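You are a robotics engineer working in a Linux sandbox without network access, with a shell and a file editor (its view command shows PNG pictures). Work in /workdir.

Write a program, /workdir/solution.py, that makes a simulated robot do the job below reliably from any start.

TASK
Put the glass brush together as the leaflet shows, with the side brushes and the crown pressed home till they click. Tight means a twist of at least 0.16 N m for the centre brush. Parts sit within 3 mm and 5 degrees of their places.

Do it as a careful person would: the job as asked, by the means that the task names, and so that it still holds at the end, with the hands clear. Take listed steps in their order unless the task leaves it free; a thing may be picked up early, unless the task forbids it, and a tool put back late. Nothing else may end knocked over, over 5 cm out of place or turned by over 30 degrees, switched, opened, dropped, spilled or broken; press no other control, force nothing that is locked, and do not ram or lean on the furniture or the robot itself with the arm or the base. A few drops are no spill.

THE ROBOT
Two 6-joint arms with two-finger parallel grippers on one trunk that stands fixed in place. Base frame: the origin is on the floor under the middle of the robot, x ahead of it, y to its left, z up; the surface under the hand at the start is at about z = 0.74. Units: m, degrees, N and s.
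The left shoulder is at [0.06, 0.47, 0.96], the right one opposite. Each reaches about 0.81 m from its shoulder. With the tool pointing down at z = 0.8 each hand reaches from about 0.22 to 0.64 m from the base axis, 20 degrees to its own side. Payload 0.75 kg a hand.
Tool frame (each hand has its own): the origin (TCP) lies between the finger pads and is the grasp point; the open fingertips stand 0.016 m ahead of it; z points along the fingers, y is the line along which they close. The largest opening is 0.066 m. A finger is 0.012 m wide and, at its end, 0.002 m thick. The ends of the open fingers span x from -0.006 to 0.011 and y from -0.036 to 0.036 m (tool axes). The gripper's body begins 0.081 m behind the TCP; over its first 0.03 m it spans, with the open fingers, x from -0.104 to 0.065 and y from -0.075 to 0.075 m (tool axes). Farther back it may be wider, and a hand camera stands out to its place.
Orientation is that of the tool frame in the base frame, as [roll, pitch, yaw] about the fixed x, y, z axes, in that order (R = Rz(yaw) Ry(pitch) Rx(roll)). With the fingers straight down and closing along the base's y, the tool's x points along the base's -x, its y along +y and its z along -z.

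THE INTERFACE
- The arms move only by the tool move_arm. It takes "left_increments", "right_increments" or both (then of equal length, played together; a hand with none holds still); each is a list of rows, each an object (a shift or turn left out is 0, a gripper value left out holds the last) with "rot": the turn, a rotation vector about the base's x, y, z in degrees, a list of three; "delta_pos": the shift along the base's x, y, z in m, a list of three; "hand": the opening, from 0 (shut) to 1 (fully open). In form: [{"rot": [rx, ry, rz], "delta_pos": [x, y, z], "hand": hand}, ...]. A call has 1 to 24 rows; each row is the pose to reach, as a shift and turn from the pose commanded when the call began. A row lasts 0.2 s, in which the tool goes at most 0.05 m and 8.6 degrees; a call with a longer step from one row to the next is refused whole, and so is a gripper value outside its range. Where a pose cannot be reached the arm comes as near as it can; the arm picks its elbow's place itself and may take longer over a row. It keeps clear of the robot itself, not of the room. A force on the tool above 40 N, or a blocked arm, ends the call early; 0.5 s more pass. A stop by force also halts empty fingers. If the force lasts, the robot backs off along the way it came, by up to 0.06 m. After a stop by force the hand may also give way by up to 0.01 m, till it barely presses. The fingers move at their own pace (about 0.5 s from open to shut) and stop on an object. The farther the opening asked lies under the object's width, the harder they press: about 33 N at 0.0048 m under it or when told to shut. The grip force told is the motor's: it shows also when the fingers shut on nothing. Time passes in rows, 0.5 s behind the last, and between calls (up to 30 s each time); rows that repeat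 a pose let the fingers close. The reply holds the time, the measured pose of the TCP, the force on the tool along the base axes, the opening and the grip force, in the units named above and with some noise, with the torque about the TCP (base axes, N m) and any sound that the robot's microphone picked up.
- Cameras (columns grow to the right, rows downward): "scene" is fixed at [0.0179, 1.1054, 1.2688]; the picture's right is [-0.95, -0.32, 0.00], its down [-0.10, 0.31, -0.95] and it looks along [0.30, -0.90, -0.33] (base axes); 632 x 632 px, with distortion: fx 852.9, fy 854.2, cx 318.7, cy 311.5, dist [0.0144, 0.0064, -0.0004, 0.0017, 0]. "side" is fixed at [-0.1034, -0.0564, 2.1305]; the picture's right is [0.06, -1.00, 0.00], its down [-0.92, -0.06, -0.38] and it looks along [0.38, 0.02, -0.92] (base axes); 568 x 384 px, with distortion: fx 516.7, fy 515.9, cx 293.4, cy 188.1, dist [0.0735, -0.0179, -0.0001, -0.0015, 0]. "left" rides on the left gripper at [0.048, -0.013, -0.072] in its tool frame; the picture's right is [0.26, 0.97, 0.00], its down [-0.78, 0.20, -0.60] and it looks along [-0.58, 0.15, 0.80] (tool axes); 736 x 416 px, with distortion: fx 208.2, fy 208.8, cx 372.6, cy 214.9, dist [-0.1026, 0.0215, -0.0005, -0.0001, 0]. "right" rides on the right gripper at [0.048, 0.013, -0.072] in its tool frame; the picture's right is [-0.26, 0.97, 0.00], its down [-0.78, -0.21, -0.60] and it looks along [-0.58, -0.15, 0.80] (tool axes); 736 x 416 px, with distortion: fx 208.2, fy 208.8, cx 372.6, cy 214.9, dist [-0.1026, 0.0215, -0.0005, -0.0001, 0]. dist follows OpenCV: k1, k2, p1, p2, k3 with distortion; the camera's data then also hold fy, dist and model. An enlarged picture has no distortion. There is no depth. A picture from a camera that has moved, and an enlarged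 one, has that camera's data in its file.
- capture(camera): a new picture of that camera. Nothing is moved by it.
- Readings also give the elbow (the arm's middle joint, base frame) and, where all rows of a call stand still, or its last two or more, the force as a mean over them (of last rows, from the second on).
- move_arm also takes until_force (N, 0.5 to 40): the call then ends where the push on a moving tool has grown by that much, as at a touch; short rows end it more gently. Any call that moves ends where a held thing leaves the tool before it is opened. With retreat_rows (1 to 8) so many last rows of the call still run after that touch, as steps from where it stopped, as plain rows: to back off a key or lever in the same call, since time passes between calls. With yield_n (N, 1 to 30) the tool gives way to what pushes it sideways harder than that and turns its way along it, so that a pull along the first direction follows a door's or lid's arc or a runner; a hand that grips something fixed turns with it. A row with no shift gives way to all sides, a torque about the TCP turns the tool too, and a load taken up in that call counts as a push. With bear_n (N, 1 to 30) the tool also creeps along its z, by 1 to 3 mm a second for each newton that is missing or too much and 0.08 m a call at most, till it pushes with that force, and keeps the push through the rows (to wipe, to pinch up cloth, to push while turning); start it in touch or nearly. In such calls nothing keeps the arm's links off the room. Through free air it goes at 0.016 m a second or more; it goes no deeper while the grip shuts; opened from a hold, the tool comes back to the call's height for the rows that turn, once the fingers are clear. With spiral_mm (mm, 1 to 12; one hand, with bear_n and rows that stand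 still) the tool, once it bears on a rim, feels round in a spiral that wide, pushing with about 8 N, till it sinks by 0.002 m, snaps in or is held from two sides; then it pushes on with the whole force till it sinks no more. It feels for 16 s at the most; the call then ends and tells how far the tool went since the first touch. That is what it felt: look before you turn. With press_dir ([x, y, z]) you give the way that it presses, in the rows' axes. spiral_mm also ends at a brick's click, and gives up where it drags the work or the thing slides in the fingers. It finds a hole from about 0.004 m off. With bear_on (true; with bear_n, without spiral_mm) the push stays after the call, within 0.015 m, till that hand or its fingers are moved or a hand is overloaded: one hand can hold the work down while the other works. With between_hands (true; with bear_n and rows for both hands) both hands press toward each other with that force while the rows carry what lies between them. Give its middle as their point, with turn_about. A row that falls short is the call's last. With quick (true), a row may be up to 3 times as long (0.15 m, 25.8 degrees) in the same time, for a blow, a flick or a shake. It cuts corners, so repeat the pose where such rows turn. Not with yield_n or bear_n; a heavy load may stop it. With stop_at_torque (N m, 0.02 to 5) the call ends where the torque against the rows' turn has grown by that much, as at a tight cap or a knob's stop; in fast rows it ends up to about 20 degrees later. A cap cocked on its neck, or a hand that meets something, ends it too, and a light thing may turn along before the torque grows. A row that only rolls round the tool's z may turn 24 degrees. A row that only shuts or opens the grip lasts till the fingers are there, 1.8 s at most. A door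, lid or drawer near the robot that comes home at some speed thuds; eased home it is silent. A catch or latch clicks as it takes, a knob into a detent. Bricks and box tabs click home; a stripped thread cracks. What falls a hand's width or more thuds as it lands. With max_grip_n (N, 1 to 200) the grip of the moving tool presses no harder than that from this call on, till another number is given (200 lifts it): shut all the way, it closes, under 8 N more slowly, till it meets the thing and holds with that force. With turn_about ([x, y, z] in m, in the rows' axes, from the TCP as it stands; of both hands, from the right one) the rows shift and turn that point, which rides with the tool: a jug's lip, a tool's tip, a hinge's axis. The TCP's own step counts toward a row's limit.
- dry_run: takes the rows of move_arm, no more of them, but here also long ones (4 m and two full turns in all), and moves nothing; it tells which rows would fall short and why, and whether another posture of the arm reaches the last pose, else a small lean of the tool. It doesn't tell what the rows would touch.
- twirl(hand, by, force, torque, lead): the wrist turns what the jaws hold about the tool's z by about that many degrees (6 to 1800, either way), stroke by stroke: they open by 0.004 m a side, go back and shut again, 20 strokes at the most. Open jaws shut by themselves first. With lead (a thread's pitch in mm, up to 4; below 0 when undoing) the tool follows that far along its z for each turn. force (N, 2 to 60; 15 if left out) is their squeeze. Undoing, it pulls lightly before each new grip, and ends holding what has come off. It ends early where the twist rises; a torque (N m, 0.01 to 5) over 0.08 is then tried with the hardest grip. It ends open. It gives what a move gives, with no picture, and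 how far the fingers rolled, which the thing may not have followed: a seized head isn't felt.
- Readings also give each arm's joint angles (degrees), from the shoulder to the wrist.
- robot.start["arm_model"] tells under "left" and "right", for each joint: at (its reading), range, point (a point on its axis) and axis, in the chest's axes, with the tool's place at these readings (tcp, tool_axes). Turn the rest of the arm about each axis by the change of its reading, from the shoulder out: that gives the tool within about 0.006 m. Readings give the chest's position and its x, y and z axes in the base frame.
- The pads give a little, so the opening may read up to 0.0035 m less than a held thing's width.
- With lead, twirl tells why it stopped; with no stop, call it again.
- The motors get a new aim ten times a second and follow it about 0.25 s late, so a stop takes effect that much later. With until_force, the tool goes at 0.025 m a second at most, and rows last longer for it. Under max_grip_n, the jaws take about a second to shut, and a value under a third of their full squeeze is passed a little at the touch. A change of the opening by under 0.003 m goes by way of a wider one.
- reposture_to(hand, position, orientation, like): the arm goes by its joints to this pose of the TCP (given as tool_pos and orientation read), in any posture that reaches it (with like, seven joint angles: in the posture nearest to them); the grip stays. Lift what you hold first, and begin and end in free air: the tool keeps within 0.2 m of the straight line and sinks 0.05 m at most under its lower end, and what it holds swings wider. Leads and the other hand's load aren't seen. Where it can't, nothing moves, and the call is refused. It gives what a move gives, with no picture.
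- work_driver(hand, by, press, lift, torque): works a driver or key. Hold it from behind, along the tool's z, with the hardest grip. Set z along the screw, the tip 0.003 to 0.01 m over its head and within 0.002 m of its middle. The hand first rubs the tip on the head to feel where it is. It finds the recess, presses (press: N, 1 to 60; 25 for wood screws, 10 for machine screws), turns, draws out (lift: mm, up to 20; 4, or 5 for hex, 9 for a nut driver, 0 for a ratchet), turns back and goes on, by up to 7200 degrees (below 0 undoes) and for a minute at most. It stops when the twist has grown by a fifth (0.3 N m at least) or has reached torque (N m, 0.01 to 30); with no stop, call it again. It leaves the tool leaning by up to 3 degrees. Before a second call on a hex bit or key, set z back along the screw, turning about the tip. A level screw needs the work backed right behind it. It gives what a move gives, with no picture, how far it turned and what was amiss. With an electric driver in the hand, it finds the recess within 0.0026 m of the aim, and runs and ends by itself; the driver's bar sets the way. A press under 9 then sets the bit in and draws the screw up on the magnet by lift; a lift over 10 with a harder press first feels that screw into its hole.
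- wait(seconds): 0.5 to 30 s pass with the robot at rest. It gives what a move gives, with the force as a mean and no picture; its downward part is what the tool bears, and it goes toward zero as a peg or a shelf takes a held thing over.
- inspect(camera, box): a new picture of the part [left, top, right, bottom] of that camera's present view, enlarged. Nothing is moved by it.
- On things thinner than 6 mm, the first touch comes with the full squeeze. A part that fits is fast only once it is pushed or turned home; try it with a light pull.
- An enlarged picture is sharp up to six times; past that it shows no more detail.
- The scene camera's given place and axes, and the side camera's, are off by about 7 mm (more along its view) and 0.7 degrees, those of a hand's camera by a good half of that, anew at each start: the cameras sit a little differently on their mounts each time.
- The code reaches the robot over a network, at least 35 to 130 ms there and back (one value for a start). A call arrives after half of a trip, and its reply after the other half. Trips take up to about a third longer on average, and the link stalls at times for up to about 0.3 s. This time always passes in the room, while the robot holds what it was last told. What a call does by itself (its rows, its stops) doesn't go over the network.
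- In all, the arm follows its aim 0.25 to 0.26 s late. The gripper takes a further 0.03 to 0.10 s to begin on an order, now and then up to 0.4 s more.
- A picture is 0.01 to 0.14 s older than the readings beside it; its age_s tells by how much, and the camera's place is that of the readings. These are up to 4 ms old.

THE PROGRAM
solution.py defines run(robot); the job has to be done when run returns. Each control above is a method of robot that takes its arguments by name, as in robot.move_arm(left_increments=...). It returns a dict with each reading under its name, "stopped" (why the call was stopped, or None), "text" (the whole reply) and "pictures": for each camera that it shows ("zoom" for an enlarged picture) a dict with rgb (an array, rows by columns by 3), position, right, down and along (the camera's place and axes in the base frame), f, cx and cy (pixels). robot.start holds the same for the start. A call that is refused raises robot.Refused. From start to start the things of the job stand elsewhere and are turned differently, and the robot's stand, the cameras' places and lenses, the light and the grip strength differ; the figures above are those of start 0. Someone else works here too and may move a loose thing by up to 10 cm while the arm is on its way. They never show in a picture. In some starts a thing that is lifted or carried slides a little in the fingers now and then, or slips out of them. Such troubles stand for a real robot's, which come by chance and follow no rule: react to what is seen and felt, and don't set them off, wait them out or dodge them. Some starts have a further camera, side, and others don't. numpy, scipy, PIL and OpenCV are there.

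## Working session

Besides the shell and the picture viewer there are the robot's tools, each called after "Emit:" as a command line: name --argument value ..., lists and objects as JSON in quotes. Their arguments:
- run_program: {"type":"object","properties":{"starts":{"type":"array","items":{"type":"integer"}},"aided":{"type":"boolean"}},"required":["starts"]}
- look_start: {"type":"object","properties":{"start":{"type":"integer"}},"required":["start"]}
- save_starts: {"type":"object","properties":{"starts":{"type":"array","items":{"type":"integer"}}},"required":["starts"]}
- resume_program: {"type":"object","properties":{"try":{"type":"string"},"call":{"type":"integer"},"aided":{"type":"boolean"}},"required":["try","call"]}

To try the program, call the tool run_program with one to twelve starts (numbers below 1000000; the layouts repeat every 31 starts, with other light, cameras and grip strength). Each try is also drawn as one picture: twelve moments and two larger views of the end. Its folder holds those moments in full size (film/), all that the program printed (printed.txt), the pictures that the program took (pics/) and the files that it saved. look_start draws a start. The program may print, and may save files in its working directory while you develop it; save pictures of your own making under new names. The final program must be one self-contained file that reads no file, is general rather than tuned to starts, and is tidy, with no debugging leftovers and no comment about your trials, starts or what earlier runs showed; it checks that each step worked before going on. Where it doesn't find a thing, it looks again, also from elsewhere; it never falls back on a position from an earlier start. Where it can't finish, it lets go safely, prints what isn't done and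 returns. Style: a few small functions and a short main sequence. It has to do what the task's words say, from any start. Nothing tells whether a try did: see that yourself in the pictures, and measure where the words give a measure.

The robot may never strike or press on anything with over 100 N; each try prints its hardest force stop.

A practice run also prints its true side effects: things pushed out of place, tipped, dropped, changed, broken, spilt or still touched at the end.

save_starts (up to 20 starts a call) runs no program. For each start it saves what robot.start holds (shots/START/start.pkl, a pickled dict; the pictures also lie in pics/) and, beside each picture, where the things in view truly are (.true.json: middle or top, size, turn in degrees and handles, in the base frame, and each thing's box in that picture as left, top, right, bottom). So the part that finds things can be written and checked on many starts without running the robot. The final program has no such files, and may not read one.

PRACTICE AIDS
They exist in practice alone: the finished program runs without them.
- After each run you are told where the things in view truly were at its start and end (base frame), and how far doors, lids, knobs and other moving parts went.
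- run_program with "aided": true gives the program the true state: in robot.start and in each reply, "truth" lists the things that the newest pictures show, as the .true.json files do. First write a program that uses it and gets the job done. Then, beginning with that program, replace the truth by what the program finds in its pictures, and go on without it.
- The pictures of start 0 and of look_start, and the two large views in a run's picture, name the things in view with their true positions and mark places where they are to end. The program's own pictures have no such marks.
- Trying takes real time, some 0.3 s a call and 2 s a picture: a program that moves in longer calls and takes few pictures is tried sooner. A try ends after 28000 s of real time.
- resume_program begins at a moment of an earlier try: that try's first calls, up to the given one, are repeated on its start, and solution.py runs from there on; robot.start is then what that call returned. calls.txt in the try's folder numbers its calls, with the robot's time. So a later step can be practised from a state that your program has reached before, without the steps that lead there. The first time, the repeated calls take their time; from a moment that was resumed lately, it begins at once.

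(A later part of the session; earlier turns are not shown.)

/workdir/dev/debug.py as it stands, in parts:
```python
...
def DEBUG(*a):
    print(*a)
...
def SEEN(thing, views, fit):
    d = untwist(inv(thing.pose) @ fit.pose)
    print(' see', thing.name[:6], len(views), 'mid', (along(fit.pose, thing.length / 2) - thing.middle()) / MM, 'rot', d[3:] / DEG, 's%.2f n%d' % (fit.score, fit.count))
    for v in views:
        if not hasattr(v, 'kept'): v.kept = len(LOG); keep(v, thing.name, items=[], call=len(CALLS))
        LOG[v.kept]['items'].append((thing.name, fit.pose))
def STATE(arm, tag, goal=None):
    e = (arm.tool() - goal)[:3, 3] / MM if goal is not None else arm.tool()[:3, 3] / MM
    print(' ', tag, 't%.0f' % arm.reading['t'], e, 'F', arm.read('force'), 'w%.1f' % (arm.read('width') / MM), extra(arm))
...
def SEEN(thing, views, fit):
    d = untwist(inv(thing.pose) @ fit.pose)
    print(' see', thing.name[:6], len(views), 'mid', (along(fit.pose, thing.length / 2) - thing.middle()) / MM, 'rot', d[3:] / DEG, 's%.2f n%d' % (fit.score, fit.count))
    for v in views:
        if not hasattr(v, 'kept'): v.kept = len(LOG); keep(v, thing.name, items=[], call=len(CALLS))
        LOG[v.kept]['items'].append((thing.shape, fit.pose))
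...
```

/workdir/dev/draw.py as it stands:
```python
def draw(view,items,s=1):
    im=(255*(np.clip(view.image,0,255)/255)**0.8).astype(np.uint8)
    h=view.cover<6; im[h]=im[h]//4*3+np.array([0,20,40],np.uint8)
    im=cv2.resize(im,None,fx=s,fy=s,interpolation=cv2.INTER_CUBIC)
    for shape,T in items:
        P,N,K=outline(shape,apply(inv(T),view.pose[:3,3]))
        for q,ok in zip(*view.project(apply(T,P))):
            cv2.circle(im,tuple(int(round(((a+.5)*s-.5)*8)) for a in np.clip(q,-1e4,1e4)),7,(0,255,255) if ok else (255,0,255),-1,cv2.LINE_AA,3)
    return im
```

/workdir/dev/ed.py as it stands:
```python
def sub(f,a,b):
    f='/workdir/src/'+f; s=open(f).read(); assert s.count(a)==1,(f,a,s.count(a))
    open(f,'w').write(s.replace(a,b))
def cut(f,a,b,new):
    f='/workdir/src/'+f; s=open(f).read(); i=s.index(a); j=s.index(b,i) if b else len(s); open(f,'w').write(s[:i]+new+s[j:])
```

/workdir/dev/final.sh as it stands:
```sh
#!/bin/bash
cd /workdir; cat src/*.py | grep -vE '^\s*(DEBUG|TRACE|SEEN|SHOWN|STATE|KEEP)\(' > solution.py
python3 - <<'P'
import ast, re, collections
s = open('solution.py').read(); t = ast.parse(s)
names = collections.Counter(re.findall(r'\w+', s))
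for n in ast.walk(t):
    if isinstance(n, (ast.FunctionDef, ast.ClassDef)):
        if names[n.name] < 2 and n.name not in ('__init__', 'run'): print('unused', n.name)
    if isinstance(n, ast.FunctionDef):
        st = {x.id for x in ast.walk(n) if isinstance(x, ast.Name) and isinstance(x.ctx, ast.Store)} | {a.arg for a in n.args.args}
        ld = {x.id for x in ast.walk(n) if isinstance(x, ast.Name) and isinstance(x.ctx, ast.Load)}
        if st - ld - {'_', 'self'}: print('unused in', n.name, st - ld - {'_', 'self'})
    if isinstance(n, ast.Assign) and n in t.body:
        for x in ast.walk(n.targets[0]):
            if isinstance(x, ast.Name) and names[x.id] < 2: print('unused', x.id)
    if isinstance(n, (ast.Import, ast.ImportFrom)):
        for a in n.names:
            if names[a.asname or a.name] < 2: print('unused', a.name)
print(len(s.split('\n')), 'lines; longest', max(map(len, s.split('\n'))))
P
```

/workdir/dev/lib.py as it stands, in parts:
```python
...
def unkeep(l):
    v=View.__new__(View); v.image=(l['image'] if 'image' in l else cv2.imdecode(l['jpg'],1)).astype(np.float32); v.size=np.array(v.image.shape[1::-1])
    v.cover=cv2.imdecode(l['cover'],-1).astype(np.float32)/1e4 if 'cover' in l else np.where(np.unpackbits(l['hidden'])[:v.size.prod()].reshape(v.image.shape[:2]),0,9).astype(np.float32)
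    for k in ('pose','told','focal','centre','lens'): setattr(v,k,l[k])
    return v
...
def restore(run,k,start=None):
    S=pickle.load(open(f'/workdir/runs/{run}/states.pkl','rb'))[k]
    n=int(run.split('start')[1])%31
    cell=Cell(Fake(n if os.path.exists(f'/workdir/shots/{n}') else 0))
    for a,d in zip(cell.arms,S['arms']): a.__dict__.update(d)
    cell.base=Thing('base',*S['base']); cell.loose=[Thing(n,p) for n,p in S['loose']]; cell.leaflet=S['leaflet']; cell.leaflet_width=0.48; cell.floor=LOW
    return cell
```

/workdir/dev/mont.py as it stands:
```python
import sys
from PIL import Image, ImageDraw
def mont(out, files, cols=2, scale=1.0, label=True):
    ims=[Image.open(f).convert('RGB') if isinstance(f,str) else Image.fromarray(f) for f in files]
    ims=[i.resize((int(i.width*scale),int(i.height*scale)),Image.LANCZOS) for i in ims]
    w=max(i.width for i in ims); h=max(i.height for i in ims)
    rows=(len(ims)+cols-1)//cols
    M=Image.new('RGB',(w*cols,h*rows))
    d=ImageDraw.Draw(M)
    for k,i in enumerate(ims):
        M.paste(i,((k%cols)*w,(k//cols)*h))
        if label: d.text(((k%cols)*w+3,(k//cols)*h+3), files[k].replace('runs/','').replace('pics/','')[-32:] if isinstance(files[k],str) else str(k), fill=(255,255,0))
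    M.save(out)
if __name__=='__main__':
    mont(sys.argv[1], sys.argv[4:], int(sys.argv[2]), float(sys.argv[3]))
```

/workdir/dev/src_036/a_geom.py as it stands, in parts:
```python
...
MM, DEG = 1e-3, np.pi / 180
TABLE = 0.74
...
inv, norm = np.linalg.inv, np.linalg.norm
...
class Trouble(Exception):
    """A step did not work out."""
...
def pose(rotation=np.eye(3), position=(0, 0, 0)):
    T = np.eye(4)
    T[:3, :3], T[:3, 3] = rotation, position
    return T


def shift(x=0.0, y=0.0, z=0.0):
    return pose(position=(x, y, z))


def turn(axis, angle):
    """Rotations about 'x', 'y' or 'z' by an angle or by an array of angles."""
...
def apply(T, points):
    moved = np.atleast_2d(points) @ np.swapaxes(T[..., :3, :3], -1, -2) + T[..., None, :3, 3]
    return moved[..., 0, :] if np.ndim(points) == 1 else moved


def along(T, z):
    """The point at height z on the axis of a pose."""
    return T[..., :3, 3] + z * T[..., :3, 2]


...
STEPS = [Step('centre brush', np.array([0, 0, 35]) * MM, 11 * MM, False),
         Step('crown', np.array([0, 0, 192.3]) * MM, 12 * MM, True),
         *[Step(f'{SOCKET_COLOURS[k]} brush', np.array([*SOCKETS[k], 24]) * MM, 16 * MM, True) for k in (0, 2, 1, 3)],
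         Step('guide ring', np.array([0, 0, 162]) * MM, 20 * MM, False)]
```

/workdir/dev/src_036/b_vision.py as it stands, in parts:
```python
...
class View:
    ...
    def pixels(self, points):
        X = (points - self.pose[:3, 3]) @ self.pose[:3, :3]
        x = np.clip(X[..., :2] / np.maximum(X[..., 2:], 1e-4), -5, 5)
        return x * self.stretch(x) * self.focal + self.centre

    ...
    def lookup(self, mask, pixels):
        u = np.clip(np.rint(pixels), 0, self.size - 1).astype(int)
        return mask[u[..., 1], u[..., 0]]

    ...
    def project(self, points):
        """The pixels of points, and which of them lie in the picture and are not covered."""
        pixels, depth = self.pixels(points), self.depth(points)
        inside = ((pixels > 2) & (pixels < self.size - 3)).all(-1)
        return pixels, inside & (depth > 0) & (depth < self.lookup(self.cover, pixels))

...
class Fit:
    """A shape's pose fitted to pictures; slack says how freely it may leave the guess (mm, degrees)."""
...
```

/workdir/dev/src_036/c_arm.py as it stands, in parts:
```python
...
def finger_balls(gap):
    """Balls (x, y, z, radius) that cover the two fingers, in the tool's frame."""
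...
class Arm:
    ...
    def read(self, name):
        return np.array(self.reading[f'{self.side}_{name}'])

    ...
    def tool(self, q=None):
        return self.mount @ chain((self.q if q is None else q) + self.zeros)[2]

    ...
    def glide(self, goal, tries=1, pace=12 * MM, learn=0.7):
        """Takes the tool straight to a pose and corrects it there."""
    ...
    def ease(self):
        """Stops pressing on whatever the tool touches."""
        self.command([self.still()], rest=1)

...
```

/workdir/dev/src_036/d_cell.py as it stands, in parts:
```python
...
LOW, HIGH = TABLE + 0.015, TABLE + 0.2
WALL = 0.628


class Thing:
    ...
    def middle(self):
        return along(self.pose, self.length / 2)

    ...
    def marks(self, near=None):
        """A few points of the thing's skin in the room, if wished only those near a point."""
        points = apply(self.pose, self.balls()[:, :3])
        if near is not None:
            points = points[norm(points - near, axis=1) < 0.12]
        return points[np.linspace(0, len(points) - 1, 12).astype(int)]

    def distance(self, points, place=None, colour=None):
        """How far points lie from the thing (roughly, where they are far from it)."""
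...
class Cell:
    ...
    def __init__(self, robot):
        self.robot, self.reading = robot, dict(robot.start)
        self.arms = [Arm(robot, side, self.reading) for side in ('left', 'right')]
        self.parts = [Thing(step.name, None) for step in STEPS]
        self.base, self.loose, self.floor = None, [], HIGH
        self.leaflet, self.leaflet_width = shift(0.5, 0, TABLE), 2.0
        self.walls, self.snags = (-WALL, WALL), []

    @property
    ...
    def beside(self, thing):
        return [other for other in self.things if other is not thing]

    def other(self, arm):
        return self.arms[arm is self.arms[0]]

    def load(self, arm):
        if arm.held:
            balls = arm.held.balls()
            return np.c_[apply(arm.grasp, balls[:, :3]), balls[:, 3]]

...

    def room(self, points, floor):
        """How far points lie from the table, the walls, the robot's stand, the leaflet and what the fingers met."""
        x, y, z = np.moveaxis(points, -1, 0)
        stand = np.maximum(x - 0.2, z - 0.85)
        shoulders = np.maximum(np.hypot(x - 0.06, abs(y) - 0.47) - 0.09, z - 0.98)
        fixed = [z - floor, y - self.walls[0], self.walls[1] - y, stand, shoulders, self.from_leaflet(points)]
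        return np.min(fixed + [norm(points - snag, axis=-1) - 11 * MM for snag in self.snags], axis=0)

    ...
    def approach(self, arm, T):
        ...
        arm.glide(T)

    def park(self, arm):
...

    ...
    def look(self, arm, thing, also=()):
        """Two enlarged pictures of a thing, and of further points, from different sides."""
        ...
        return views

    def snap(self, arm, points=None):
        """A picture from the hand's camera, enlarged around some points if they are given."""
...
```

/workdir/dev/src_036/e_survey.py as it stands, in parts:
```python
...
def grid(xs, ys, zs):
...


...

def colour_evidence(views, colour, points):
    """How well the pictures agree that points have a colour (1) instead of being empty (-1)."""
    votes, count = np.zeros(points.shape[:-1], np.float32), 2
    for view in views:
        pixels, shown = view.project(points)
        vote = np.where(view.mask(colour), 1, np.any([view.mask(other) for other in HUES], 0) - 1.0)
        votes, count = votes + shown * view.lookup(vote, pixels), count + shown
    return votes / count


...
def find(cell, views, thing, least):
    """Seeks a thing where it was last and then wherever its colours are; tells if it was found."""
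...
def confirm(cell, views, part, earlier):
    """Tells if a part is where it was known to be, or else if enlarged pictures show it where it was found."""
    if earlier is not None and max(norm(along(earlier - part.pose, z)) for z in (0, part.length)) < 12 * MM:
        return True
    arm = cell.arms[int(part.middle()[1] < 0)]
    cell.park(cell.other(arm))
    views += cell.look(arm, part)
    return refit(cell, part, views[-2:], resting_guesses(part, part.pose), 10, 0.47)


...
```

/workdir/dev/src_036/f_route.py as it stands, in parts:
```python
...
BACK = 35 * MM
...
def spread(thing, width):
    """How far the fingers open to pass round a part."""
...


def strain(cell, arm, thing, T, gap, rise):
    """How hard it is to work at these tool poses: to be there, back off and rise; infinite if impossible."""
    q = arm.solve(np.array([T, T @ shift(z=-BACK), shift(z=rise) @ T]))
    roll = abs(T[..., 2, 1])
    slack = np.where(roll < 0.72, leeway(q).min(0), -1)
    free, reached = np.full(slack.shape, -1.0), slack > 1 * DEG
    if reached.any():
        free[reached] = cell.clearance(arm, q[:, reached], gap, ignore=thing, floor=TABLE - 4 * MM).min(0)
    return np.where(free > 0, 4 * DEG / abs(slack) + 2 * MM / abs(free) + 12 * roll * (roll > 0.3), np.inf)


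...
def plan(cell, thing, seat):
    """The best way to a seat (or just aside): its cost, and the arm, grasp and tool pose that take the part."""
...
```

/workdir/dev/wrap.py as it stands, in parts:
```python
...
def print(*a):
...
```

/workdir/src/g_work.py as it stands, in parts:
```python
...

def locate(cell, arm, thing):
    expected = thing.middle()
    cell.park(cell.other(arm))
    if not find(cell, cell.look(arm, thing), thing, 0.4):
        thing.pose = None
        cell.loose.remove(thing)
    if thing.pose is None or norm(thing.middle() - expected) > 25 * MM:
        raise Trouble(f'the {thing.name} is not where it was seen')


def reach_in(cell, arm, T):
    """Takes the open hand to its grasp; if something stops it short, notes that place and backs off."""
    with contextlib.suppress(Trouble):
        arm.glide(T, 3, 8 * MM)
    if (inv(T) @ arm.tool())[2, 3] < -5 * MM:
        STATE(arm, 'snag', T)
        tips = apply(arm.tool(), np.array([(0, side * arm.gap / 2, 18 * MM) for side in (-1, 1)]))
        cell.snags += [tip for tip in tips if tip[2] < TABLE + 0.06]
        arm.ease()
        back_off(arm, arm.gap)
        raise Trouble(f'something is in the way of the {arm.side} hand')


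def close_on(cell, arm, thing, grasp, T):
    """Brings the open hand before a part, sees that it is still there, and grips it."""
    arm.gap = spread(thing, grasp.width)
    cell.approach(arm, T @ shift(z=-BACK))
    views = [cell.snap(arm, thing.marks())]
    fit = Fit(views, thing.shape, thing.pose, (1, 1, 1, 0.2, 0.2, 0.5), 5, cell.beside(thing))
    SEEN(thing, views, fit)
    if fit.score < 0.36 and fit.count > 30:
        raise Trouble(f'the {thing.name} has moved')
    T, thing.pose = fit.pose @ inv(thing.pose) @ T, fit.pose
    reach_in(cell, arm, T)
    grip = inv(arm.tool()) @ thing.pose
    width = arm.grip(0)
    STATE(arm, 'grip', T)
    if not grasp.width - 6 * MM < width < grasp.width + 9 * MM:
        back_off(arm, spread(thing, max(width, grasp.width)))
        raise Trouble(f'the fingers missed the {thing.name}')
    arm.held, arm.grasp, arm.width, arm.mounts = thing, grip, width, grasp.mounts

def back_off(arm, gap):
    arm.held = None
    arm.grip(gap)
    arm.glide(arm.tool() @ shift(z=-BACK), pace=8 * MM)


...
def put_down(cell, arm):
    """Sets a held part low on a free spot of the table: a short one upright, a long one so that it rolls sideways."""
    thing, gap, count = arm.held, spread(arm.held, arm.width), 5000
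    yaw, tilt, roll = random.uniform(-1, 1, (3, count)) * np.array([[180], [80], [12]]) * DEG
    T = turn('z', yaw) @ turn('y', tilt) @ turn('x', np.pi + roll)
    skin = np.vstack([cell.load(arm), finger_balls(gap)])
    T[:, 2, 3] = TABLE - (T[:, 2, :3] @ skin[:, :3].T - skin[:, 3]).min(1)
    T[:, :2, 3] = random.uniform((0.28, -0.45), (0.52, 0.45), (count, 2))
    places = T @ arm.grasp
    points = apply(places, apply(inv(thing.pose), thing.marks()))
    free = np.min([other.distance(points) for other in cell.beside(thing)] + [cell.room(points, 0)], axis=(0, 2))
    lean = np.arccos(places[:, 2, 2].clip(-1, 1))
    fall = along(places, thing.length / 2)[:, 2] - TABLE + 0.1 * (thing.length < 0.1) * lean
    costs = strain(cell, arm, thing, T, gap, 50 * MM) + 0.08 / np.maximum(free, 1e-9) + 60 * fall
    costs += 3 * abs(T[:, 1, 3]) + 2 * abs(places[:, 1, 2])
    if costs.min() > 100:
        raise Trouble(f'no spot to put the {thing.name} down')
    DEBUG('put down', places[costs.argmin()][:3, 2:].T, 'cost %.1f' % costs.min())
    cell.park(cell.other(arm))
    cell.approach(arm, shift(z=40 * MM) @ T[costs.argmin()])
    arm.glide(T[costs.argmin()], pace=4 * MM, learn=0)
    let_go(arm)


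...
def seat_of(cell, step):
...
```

View /tmp/a.png

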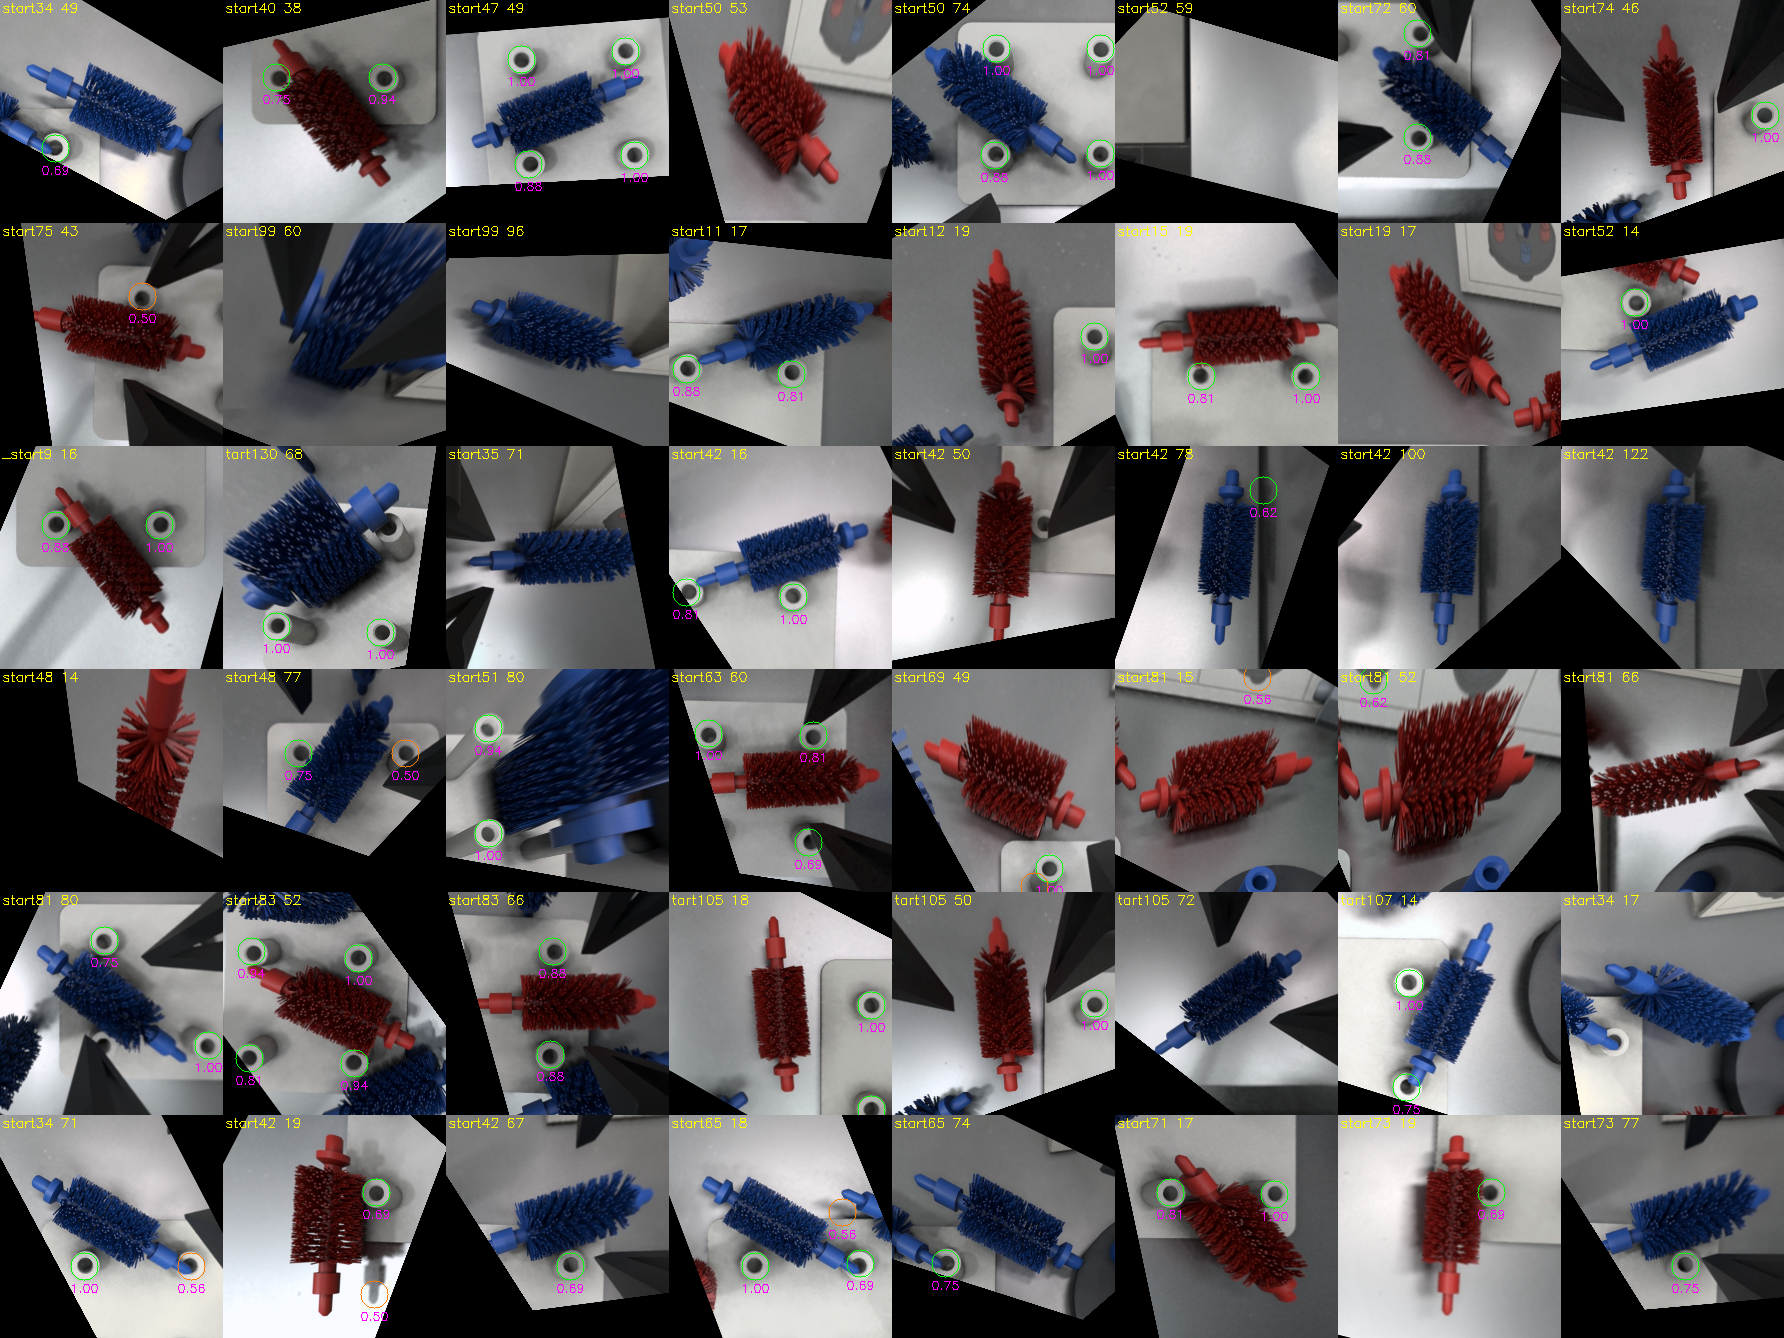

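```bash
cd /workdir; export PYTHONPATH=$PYTHONPATH:dev; python3 - <<'E'
from ed import *
sub('e_survey.py','''def colour_evidence(''','''def note_pegs(cell, views, middle):
    """Notes the tops of the board's hollow pegs near a point: even, light rims round darker holes."""
    spots = grid(*[np.arange(-0.1, 0.1, 2 * MM)] * 2, [0]).reshape(-1, 3) + (*middle[:2], PEG_TOP)
    circle, scores = turn('z', np.arange(0, 360, 22.5) * DEG)[:, :3, 0], np.zeros(len(spots))
    for view in views:
        rim, hole = (view.lookup(view.image, view.pixels(spots[:, None] + r * MM * circle)) + 10 for r in (9.5, 5))
        even = abs(np.log(rim / np.median(rim, (1, 2), keepdims=True))).max(2) < 0.1
        hollow = (hole.min(2) > 0.7 * hole.max(2)) & (rim.min(2) > 1.27 * hole.max(2))
        scores = np.maximum(scores, (even & hollow).mean(1) * view.project(spots)[1])
    while scores.max() > 0.55:
        near = norm(spots - spots[scores.argmax()], axis=1) < 20 * MM
        top = spots[near & (scores == scores.max())].mean(0)
        cell.pegs = [peg for peg in cell.pegs if norm(peg - top) > 10 * MM] + [top]
        scores[near] = 0


def colour_evidence(''')
sub('e_survey.py','''    views += cell.look(arm, part)
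''','''    views += cell.look(arm, part)
    note_pegs(cell, views[-2:], part.middle())
''')
sub('d_cell.py','''WALL = 0.628
''','''WALL = 0.628
PEG_TOP, PEG_RADIUS = TABLE + 26 * MM, 13 * MM
''')
sub('d_cell.py','''        self.walls, self.snags = (-WALL, WALL), []
''','''        self.walls, self.pegs, self.snags = (-WALL, WALL), [], []
''')
sub('d_cell.py','''    def room(self, points, floor):''','''    def from_pegs(self, points):
        offsets = points[..., None, :] - np.reshape(self.pegs, (-1, 3))
        return np.maximum(norm(offsets[..., :2], axis=-1) - PEG_RADIUS, offsets[..., 2]).min(-1, initial=1)

    def room(self, points, floor):''')
sub('f_route.py','''    return np.where(free > 0, 4 * DEG / abs(slack) + 2 * MM / abs(free) + 12 * roll * (roll > 0.3), np.inf)
''','''    fingers = finger_balls(gap)[finger_balls(gap)[:, 2] > -20 * MM]
    on_peg = np.clip(3 * MM - (cell.from_pegs(apply(T, fingers[:, :3])) - fingers[:, 3]).min(-1), 0, 8 * MM)
    costs = 4 * DEG / abs(slack) + 2 * MM / abs(free) + 12 * roll * (roll > 0.3) + on_peg / (2 * MM)
    return np.where(free > 0, costs, np.inf)
''')
cut('g_work.py','def locate(','def back_off(','''def locate(cell, arm, thing):
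    expected = thing.middle()
    cell.park(cell.other(arm))
    views = cell.look(arm, thing)
    note_pegs(cell, views, expected)
    DEBUG('pegs', np.array(cell.pegs).reshape(-1, 3)[:, :2].ravel() / MM)
    if not find(cell, views, thing, 0.4):
        thing.pose = None
        cell.loose.remove(thing)
    if thing.pose is None or norm(thing.middle() - expected) > 25 * MM:
        raise Trouble(f'the {thing.name} is not where it was seen')


def snagged(cell, arm, gap):
    """Notes the place where the fingers met something else than their part, and backs off."""
    STATE(arm, 'snag')
    tips = apply(arm.tool(), np.array([(0, side * arm.read('width') / 2, 18 * MM) for side in (-1, 1)]))
    cell.snags += [tip for tip in tips if tip[2] < TABLE + 0.06]
    arm.ease()
    back_off(arm, gap)
    raise Trouble(f'something is in the way of the {arm.side} hand')


def close_on(cell, arm, thing, grasp, T):
    """Brings the open hand before a part, sees that it is still there, and grips it and nothing else."""
    arm.gap = spread(thing, grasp.width)
    cell.approach(arm, T @ shift(z=-BACK))
    views = [cell.snap(arm, thing.marks())]
    fit = Fit(views, thing.shape, thing.pose, (1, 1, 1, 0.2, 0.2, 0.5), 5, cell.beside(thing))
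    SEEN(thing, views, fit)
    if fit.score < 0.36 and fit.count > 30:
        raise Trouble(f'the {thing.name} has moved')
    T, thing.pose = fit.pose @ inv(thing.pose) @ T, fit.pose
    with contextlib.suppress(Trouble):
        arm.glide(T, 3, 8 * MM)
    if (inv(T) @ arm.tool())[2, 3] < -5 * MM:
        snagged(cell, arm, arm.gap)
    grip = inv(arm.tool()) @ thing.pose
    width = arm.grip(0)
    STATE(arm, 'grip', T)
    if width > grasp.width + 3.5 * MM:
        snagged(cell, arm, spread(thing, width) - 6 * MM)
    if width < grasp.width - 6 * MM:
        back_off(arm, spread(thing, grasp.width))
        raise Trouble(f'the fingers missed the {thing.name}')
    arm.held, arm.grasp, arm.width, arm.mounts = thing, grip, width, grasp.mounts


''')
sub('g_work.py','''    free = np.min([other.distance(points) for other in cell.beside(thing)] + [cell.room(points, 0)], axis=(0, 2))
''','''    gaps = [other.distance(points) for other in cell.beside(thing)] + [cell.room(points, 0), cell.from_pegs(points)]
    free = np.min(gaps, axis=(0, 2))
''')
E
cat > /tmp/t.py <<'E'
from lib import *
# offline: for each logged take of a lying brush, the grasp without and with the pegs
def tipgap(cell,T,g,thing):
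    f=finger_balls(spread(thing,g.width)); return (cell.from_pegs(apply(T,f[:,:3]))-f[:,3]).min()/MM
for f in sorted(glob.glob('runs/03[45]*/states.pkl')):
    run=f.split('/')[1]; S=pickle.load(open(f,'rb')); L=pickle.load(open(f'runs/{run}/log.pkl','rb')); done=set()
    for k,s in enumerate(S):
        if s['tag'] not in('red brush','blue brush'): continue
        cell=restore(run,k)
        nxt=S[k+1]['call'] if k+1<len(S) else 9999
        vs=[l for l in L if s['call']<l.get('call',-1)<=nxt and l['tag']==s['tag']][:2]
        if len(vs)<2 or not vs[0]['items']: continue
        P=vs[0]['items'][0][1]
        thing=min([t for t in cell.loose if t.name==s['tag']],key=lambda t:norm(t.middle()-along(P,.079)),default=None)
        if thing is None or thing.pose[2,2]>0.9: continue
        n=sum(1 for c,z in cell.base.shape if z[3]>0.18 and c in('red','blue'))
        step=STEPS[2+min(n,3)]
        if step.name!=s['tag']: continue
        t=time.time(); a=plan(cell,thing,seat_of(cell,step)); t1=time.time()-t
        note_pegs(cell,[unkeep(l) for l in vs],thing.middle())
        if not cell.pegs or a[1] is None: continue
        t=time.time(); b=plan(cell,thing,seat_of(cell,step)); t2=time.time()-t
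        d=lambda r:'%s cost %.1f h%.0f tilt%.0f roll%.2f m%d gap %.1f'%(r[1].side,r[0],r[2].pose[2,3]/MM,np.arccos(-r[2].pose[2,2])/DEG,r[3][2,1],r[2].mounts,tipgap(cell,r[3],r[2],thing))
        print(run,k,len(cell.pegs),'|',d(a),'|',d(b),'| %.1f %.1f'%(t1,t2),flush=True)
E
timeout 550 python3 /tmp/t.py
```

```text
034_start130 4 3 | left cost 1.2 h68 tilt90 roll0.05 m0 gap 4.8 | left cost 1.2 h68 tilt90 roll0.05 m0 gap 4.8 | 0.9 0.9
034_start36 2 2 | left cost 1.3 h65 tilt110 roll0.21 m0 gap 15.3 | left cost 1.3 h65 tilt110 roll0.21 m0 gap 15.3 | 0.8 0.8
034_start42 2 1 | left cost 1.2 h62 tilt100 roll-0.05 m0 gap 0.8 | left cost 1.2 h62 tilt100 roll-0.26 m0 gap 6.0 | 0.8 0.9
034_start42 4 3 | left cost 1.5 h66 tilt80 roll0.21 m0 gap -6.3 | left cost 1.7 h67 tilt70 roll-0.21 m0 gap 2.8 | 0.9 1.0
034_start46 2 2 | left cost 1.3 h66 tilt80 roll0.09 m0 gap 11.6 | left cost 1.3 h66 tilt80 roll0.09 m0 gap 11.6 | 0.8 0.9
034_start48 4 3 | left cost 1.8 h64 tilt90 roll0.21 m0 gap 5.9 | left cost 1.8 h64 tilt90 roll0.21 m0 gap 5.9 | 0.6 0.6
034_start51 5 3 | left cost 1.2 h66 tilt80 roll-0.01 m0 gap -1.7 | left cost 1.3 h64 tilt90 roll-0.22 m0 gap 3.2 | 1.1 1.2
034_start51 6 4 | left cost 1.2 h64 tilt90 roll-0.00 m0 gap 7.4 | left cost 1.2 h64 tilt90 roll-0.00 m0 gap 7.4 | 1.2 1.3
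034_start63 3 4 | left cost 1.6 h64 tilt90 roll-0.00 m0 gap -1.8 | left cost 1.6 h62 tilt100 roll0.21 m0 gap 4.0 | 0.8 0.8
034_start69 2 2 | left cost 1.4 h64 tilt90 roll0.21 m0 gap 22.2 | left cost 1.4 h64 tilt90 roll0.21 m0 gap 22.2 | 0.7 0.8
034_start69 3 2 | left cost 1.2 h68 tilt90 roll0.10 m0 gap 2.5 | left cost 1.2 h66 tilt100 roll0.10 m0 gap 3.5 | 1.0 1.1
034_start81 2 2 | right cost 1.4 h136 tilt45 roll0.21 m1 gap 105.8 | right cost 1.4 h136 tilt45 roll0.21 m1 gap 105.8 | 0.8 0.8
034_start81 3 1 | right cost 1.4 h136 tilt45 roll0.21 m1 gap 50.3 | right cost 1.4 h136 tilt45 roll0.21 m1 gap 50.3 | 0.7 0.8
034_start81 4 1 | right cost 6.7 h133 tilt50 roll0.41 m1 gap 42.9 | right cost 6.7 h133 tilt50 roll0.41 m1 gap 42.9 | 0.7 0.6
034_start81 5 4 | left cost 1.3 h70 tilt80 roll-0.15 m0 gap 4.3 | left cost 1.3 h70 tilt80 roll-0.15 m0 gap 4.3 | 1.2 1.2
034_start83 2 4 | left cost 1.3 h64 tilt90 roll0.10 m0 gap 1.9 | left cost 1.4 h70 tilt80 roll-0.21 m0 gap 3.4 | 0.8 0.9
034_start83 3 3 | left cost 1.4 h64 tilt90 roll0.00 m0 gap 2.4 | left cost 1.6 h131 tilt60 roll-0.21 m1 gap 15.1 | 0.8 0.9
034_start83 5 1 | left cost 1.8 h64 tilt90 roll-0.00 m0 gap 8.7 | left cost 1.8 h64 tilt90 roll-0.00 m0 gap 8.7 | 0.6 0.6
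035_start105 2 5 | left cost 1.2 h68 tilt90 roll0.00 m0 gap 8.4 | left cost 1.2 h68 tilt90 roll0.00 m0 gap 8.4 | 1.0 0.9
035_start105 3 1 | left cost 1.2 h68 tilt90 roll0.00 m0 gap -0.6 | left cost 1.3 h70 tilt80 roll0.21 m0 gap 6.0 | 0.7 0.8
035_start106 3 2 | left cost 1.3 h61 tilt110 roll0.11 m0 gap 0.3 | left cost 1.3 h61 tilt110 roll0.22 m0 gap 3.2 | 0.9 0.9
035_start107 5 2 | left cost 1.2 h66 tilt100 roll0.00 m0 gap -1.4 | left cost 1.3 h65 tilt110 roll0.21 m0 gap 3.9 | 0.9 1.1
035_start34 4 1 | left cost 1.7 h130 tilt70 roll0.20 m1 gap 12.9 | left cost 1.7 h130 tilt70 roll0.20 m1 gap 12.9 | 0.8 0.9
035_start34 5 1 | left cost 1.2 h68 tilt90 roll0.10 m0 gap -2.9 | left cost 1.5 h68 tilt90 roll-0.21 m0 gap 5.1 | 1.3 1.3
035_start42 2 1 | left cost 1.2 h62 tilt100 roll-0.05 m0 gap 0.8 | left cost 1.2 h62 tilt100 roll-0.26 m0 gap 5.7 | 0.8 0.9
035_start42 4 4 | left cost 1.5 h66 tilt80 roll0.21 m0 gap -5.3 | left cost 1.7 h67 tilt70 roll-0.21 m0 gap 3.0 | 0.8 1.0
035_start42 5 2 | left cost 1.5 h66 tilt80 roll0.21 m0 gap -6.0 | left cost 1.8 h66 tilt80 roll-0.21 m0 gap 3.0 | 1.0 1.0
035_start65 4 2 | left cost 1.2 h68 tilt90 roll0.10 m0 gap -3.0 | left cost 1.5 h68 tilt90 roll-0.21 m0 gap 4.5 | 1.1 1.2
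035_start65 5 1 | left cost 1.4 h67 tilt70 roll0.30 m0 gap 11.4 | left cost 1.4 h67 tilt70 roll0.30 m0 gap 11.4 | 1.1 1.0
035_start65 6 2 | left cost 1.6 h131 tilt60 roll-0.21 m1 gap 9.9 | left cost 1.6 h131 tilt60 roll-0.21 m1 gap 9.9 | 0.8 1.0
035_start71 3 2 | left cost 2.1 h68 tilt90 roll0.10 m0 gap 3.5 | left cost 2.1 h68 tilt90 roll0.10 m0 gap 3.5 | 0.5 0.6
035_start73 2 1 | left cost 1.2 h62 tilt100 roll0.00 m0 gap 0.8 | left cost 1.2 h62 tilt100 roll-0.21 m0 gap 4.1 | 0.8 0.9
035_start73 4 2 | left cost 1.5 h66 tilt80 roll0.21 m0 gap -5.1 | left cost 1.7 h67 tilt70 roll-0.21 m0 gap 3.8 | 0.9 1.0
035_start73 5 2 | left cost 1.6 h66 tilt80 roll0.21 m0 gap -6.7 | left cost 2.1 h44 tilt75 roll0.21 m0 gap 6.0 | 0.9 0.9
035_start73 7 2 | left cost 1.2 h136 tilt45 roll-0.10 m1 gap 5.6 | left cost 1.2 h136 tilt45 roll-0.10 m1 gap 5.6 | 1.2 1.3
035_start75 4 2 | left cost 1.3 h61 tilt110 roll0.13 m0 gap -0.5 | left cost 1.4 h62 tilt100 roll0.23 m0 gap 3.6 | 1.0 1.0
035_start78 5 4 | left cost 1.8 h68 tilt90 roll0.00 m0 gap 3.6 | left cost 1.8 h68 tilt90 roll0.00 m0 gap 3.6 | 0.7 0.7
```

```bash
cd /workdir; dev/final.sh; cp solution.py dev/final_038.py; rm -rf dev/src_038; cp -r src dev/src_038; ls runs | sed 's/.*start//' | sort -n | uniq | tr '\n' ' '; diff dev/final_036.py solution.py
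```

```text
1522 lines; longest 120
0 1 2 3 4 5 6 7 8 9 10 11 12 13 14 15 16 17 18 19 20 21 22 23 24 25 26 27 28 29 30 32 33 34 35 36 37 38 39 40 41 42 43 45 46 47 48 49 50 51 52 63 64 65 68 69 70 71 72 73 74 75 78 80 81 83 99 101 105 106 107 130 141 143 144 531a532
> PEG_TOP, PEG_RADIUS = TABLE + 26 * MM, 13 * MM
605c606
<         self.walls, self.snags = (-WALL, WALL), []
---
>         self.walls, self.pegs, self.snags = (-WALL, WALL), [], []
626a628,631
>     def from_pegs(self, points):
>         offsets = points[..., None, :] - np.reshape(self.pegs, (-1, 3))
>         return np.maximum(norm(offsets[..., :2], axis=-1) - PEG_RADIUS, offsets[..., 2]).min(-1, initial=1)
> 
867a873,888
> def note_pegs(cell, views, middle):
>     """Notes the tops of the board's hollow pegs near a point: even, light rims round darker holes."""
>     spots = grid(*[np.arange(-0.1, 0.1, 2 * MM)] * 2, [0]).reshape(-1, 3) + (*middle[:2], PEG_TOP)
>     circle, scores = turn('z', np.arange(0, 360, 22.5) * DEG)[:, :3, 0], np.zeros(len(spots))
>     for view in views:
>         rim, hole = (view.lookup(view.image, view.pixels(spots[:, None] + r * MM * circle)) + 10 for r in (9.5, 5))
>         even = abs(np.log(rim / np.median(rim, (1, 2), keepdims=True))).max(2) < 0.1
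>         hollow = (hole.min(2) > 0.7 * hole.max(2)) & (rim.min(2) > 1.27 * hole.max(2))
>         scores = np.maximum(scores, (even & hollow).mean(1) * view.project(spots)[1])
>     while scores.max() > 0.55:
>         near = norm(spots - spots[scores.argmax()], axis=1) < 20 * MM
>         top = spots[near & (scores == scores.max())].mean(0)
>         cell.pegs = [peg for peg in cell.pegs if norm(peg - top) > 10 * MM] + [top]
>         scores[near] = 0
> 
> 
963a985
>     note_pegs(cell, views[-2:], part.middle())
1033c1055,1058
<     return np.where(free > 0, 4 * DEG / abs(slack) + 2 * MM / abs(free) + 12 * roll * (roll > 0.3), np.inf)
---
>     fingers = finger_balls(gap)[finger_balls(gap)[:, 2] > -20 * MM]
>     on_peg = np.clip(3 * MM - (cell.from_pegs(apply(T, fingers[:, :3])) - fingers[:, 3]).min(-1), 0, 8 * MM)
>     costs = 4 * DEG / abs(slack) + 2 * MM / abs(free) + 12 * roll * (roll > 0.3) + on_peg / (2 * MM)
>     return np.where(free > 0, costs, np.inf)
1112c1137,1139
<     if not find(cell, cell.look(arm, thing), thing, 0.4):
---
>     views = cell.look(arm, thing)
>     note_pegs(cell, views, expected)
>     if not find(cell, views, thing, 0.4):
1119,1128c1146,1152
< def reach_in(cell, arm, T):
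<     """Takes the open hand to its grasp; if something stops it short, notes that place and backs off."""
<     with contextlib.suppress(Trouble):
<         arm.glide(T, 3, 8 * MM)
<     if (inv(T) @ arm.tool())[2, 3] < -5 * MM:
<         tips = apply(arm.tool(), np.array([(0, side * arm.gap / 2, 18 * MM) for side in (-1, 1)]))
<         cell.snags += [tip for tip in tips if tip[2] < TABLE + 0.06]
<         arm.ease()
<         back_off(arm, arm.gap)
<         raise Trouble(f'something is in the way of the {arm.side} hand')
---
> def snagged(cell, arm, gap):
>     """Notes the place where the fingers met something else than their part, and backs off."""
>     tips = apply(arm.tool(), np.array([(0, side * arm.read('width') / 2, 18 * MM) for side in (-1, 1)]))
>     cell.snags += [tip for tip in tips if tip[2] < TABLE + 0.06]
>     arm.ease()
>     back_off(arm, gap)
>     raise Trouble(f'something is in the way of the {arm.side} hand')
1132c1156
<     """Brings the open hand before a part, sees that it is still there, and grips it."""
---
>     """Brings the open hand before a part, sees that it is still there, and grips it and nothing else."""
1140c1164,1167
<     reach_in(cell, arm, T)
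---
>     with contextlib.suppress(Trouble):
>         arm.glide(T, 3, 8 * MM)
>     if (inv(T) @ arm.tool())[2, 3] < -5 * MM:
>         snagged(cell, arm, arm.gap)
1143,1144c1170,1173
<     if not grasp.width - 6 * MM < width < grasp.width + 9 * MM:
<         back_off(arm, spread(thing, max(width, grasp.width)))
---
>     if width > grasp.width + 3.5 * MM:
>         snagged(cell, arm, spread(thing, width) - 6 * MM)
>     if width < grasp.width - 6 * MM:
>         back_off(arm, spread(thing, grasp.width))
1223c1252,1253
<     free = np.min([other.distance(points) for other in cell.beside(thing)] + [cell.room(points, 0)], axis=(0, 2))
---
>     gaps = [other.distance(points) for other in cell.beside(thing)] + [cell.room(points, 0), cell.from_pegs(points)]
>     free = np.min(gaps, axis=(0, 2))
```

```bash
cd /workdir; export PYTHONPATH=$PYTHONPATH:dev; python3 - <<'E'
from lib import *
for pegs in ([],[np.array([.4,.2,.766]),np.array([.3,.2,.766])]):
    cell=restore('035_start42',4); cell.pegs=pegs
    thing=[t for t in cell.loose if t.name=='blue brush'][0]
    c,arm,g,T=plan(cell,thing,seat_of(cell,STEPS[4]))
    arm.held,arm.grasp,arm.width,arm.mounts=thing,inv(T)@thing.pose,0.044,False
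    cell.park=lambda a:None; cell.approach=lambda a,T:print('approach',T[:3,3]); arm.glide=lambda *a,**k:None; arm.ease=lambda:None; arm.grip=lambda g:g
    t=time.time(); put_down(cell,arm); print(time.time()-t)
    try: snagged(cell,arm,0.06)
    except Trouble as e: print(e)
E
```

```text
put down [[-0.98  0.03  0.2 ]
 [ 0.49  0.21  0.75]] cost 3.5
approach [0.43 0.22 0.82]
0.6707751750946045
  snag t0 [ 366.2   262.64 1025.93] F [-0.1 -0.1  0.1] w65.9 
something is in the way of the left hand
put down [[-1.    0.06  0.04]
 [ 0.46  0.36  0.76]] cost 3.8
approach [0.4  0.36 0.81]
0.4174342155456543
  snag t0 [ 366.2   262.64 1025.93] F [-0.1 -0.1  0.1] w65.9 
something is in the way of the left hand
```

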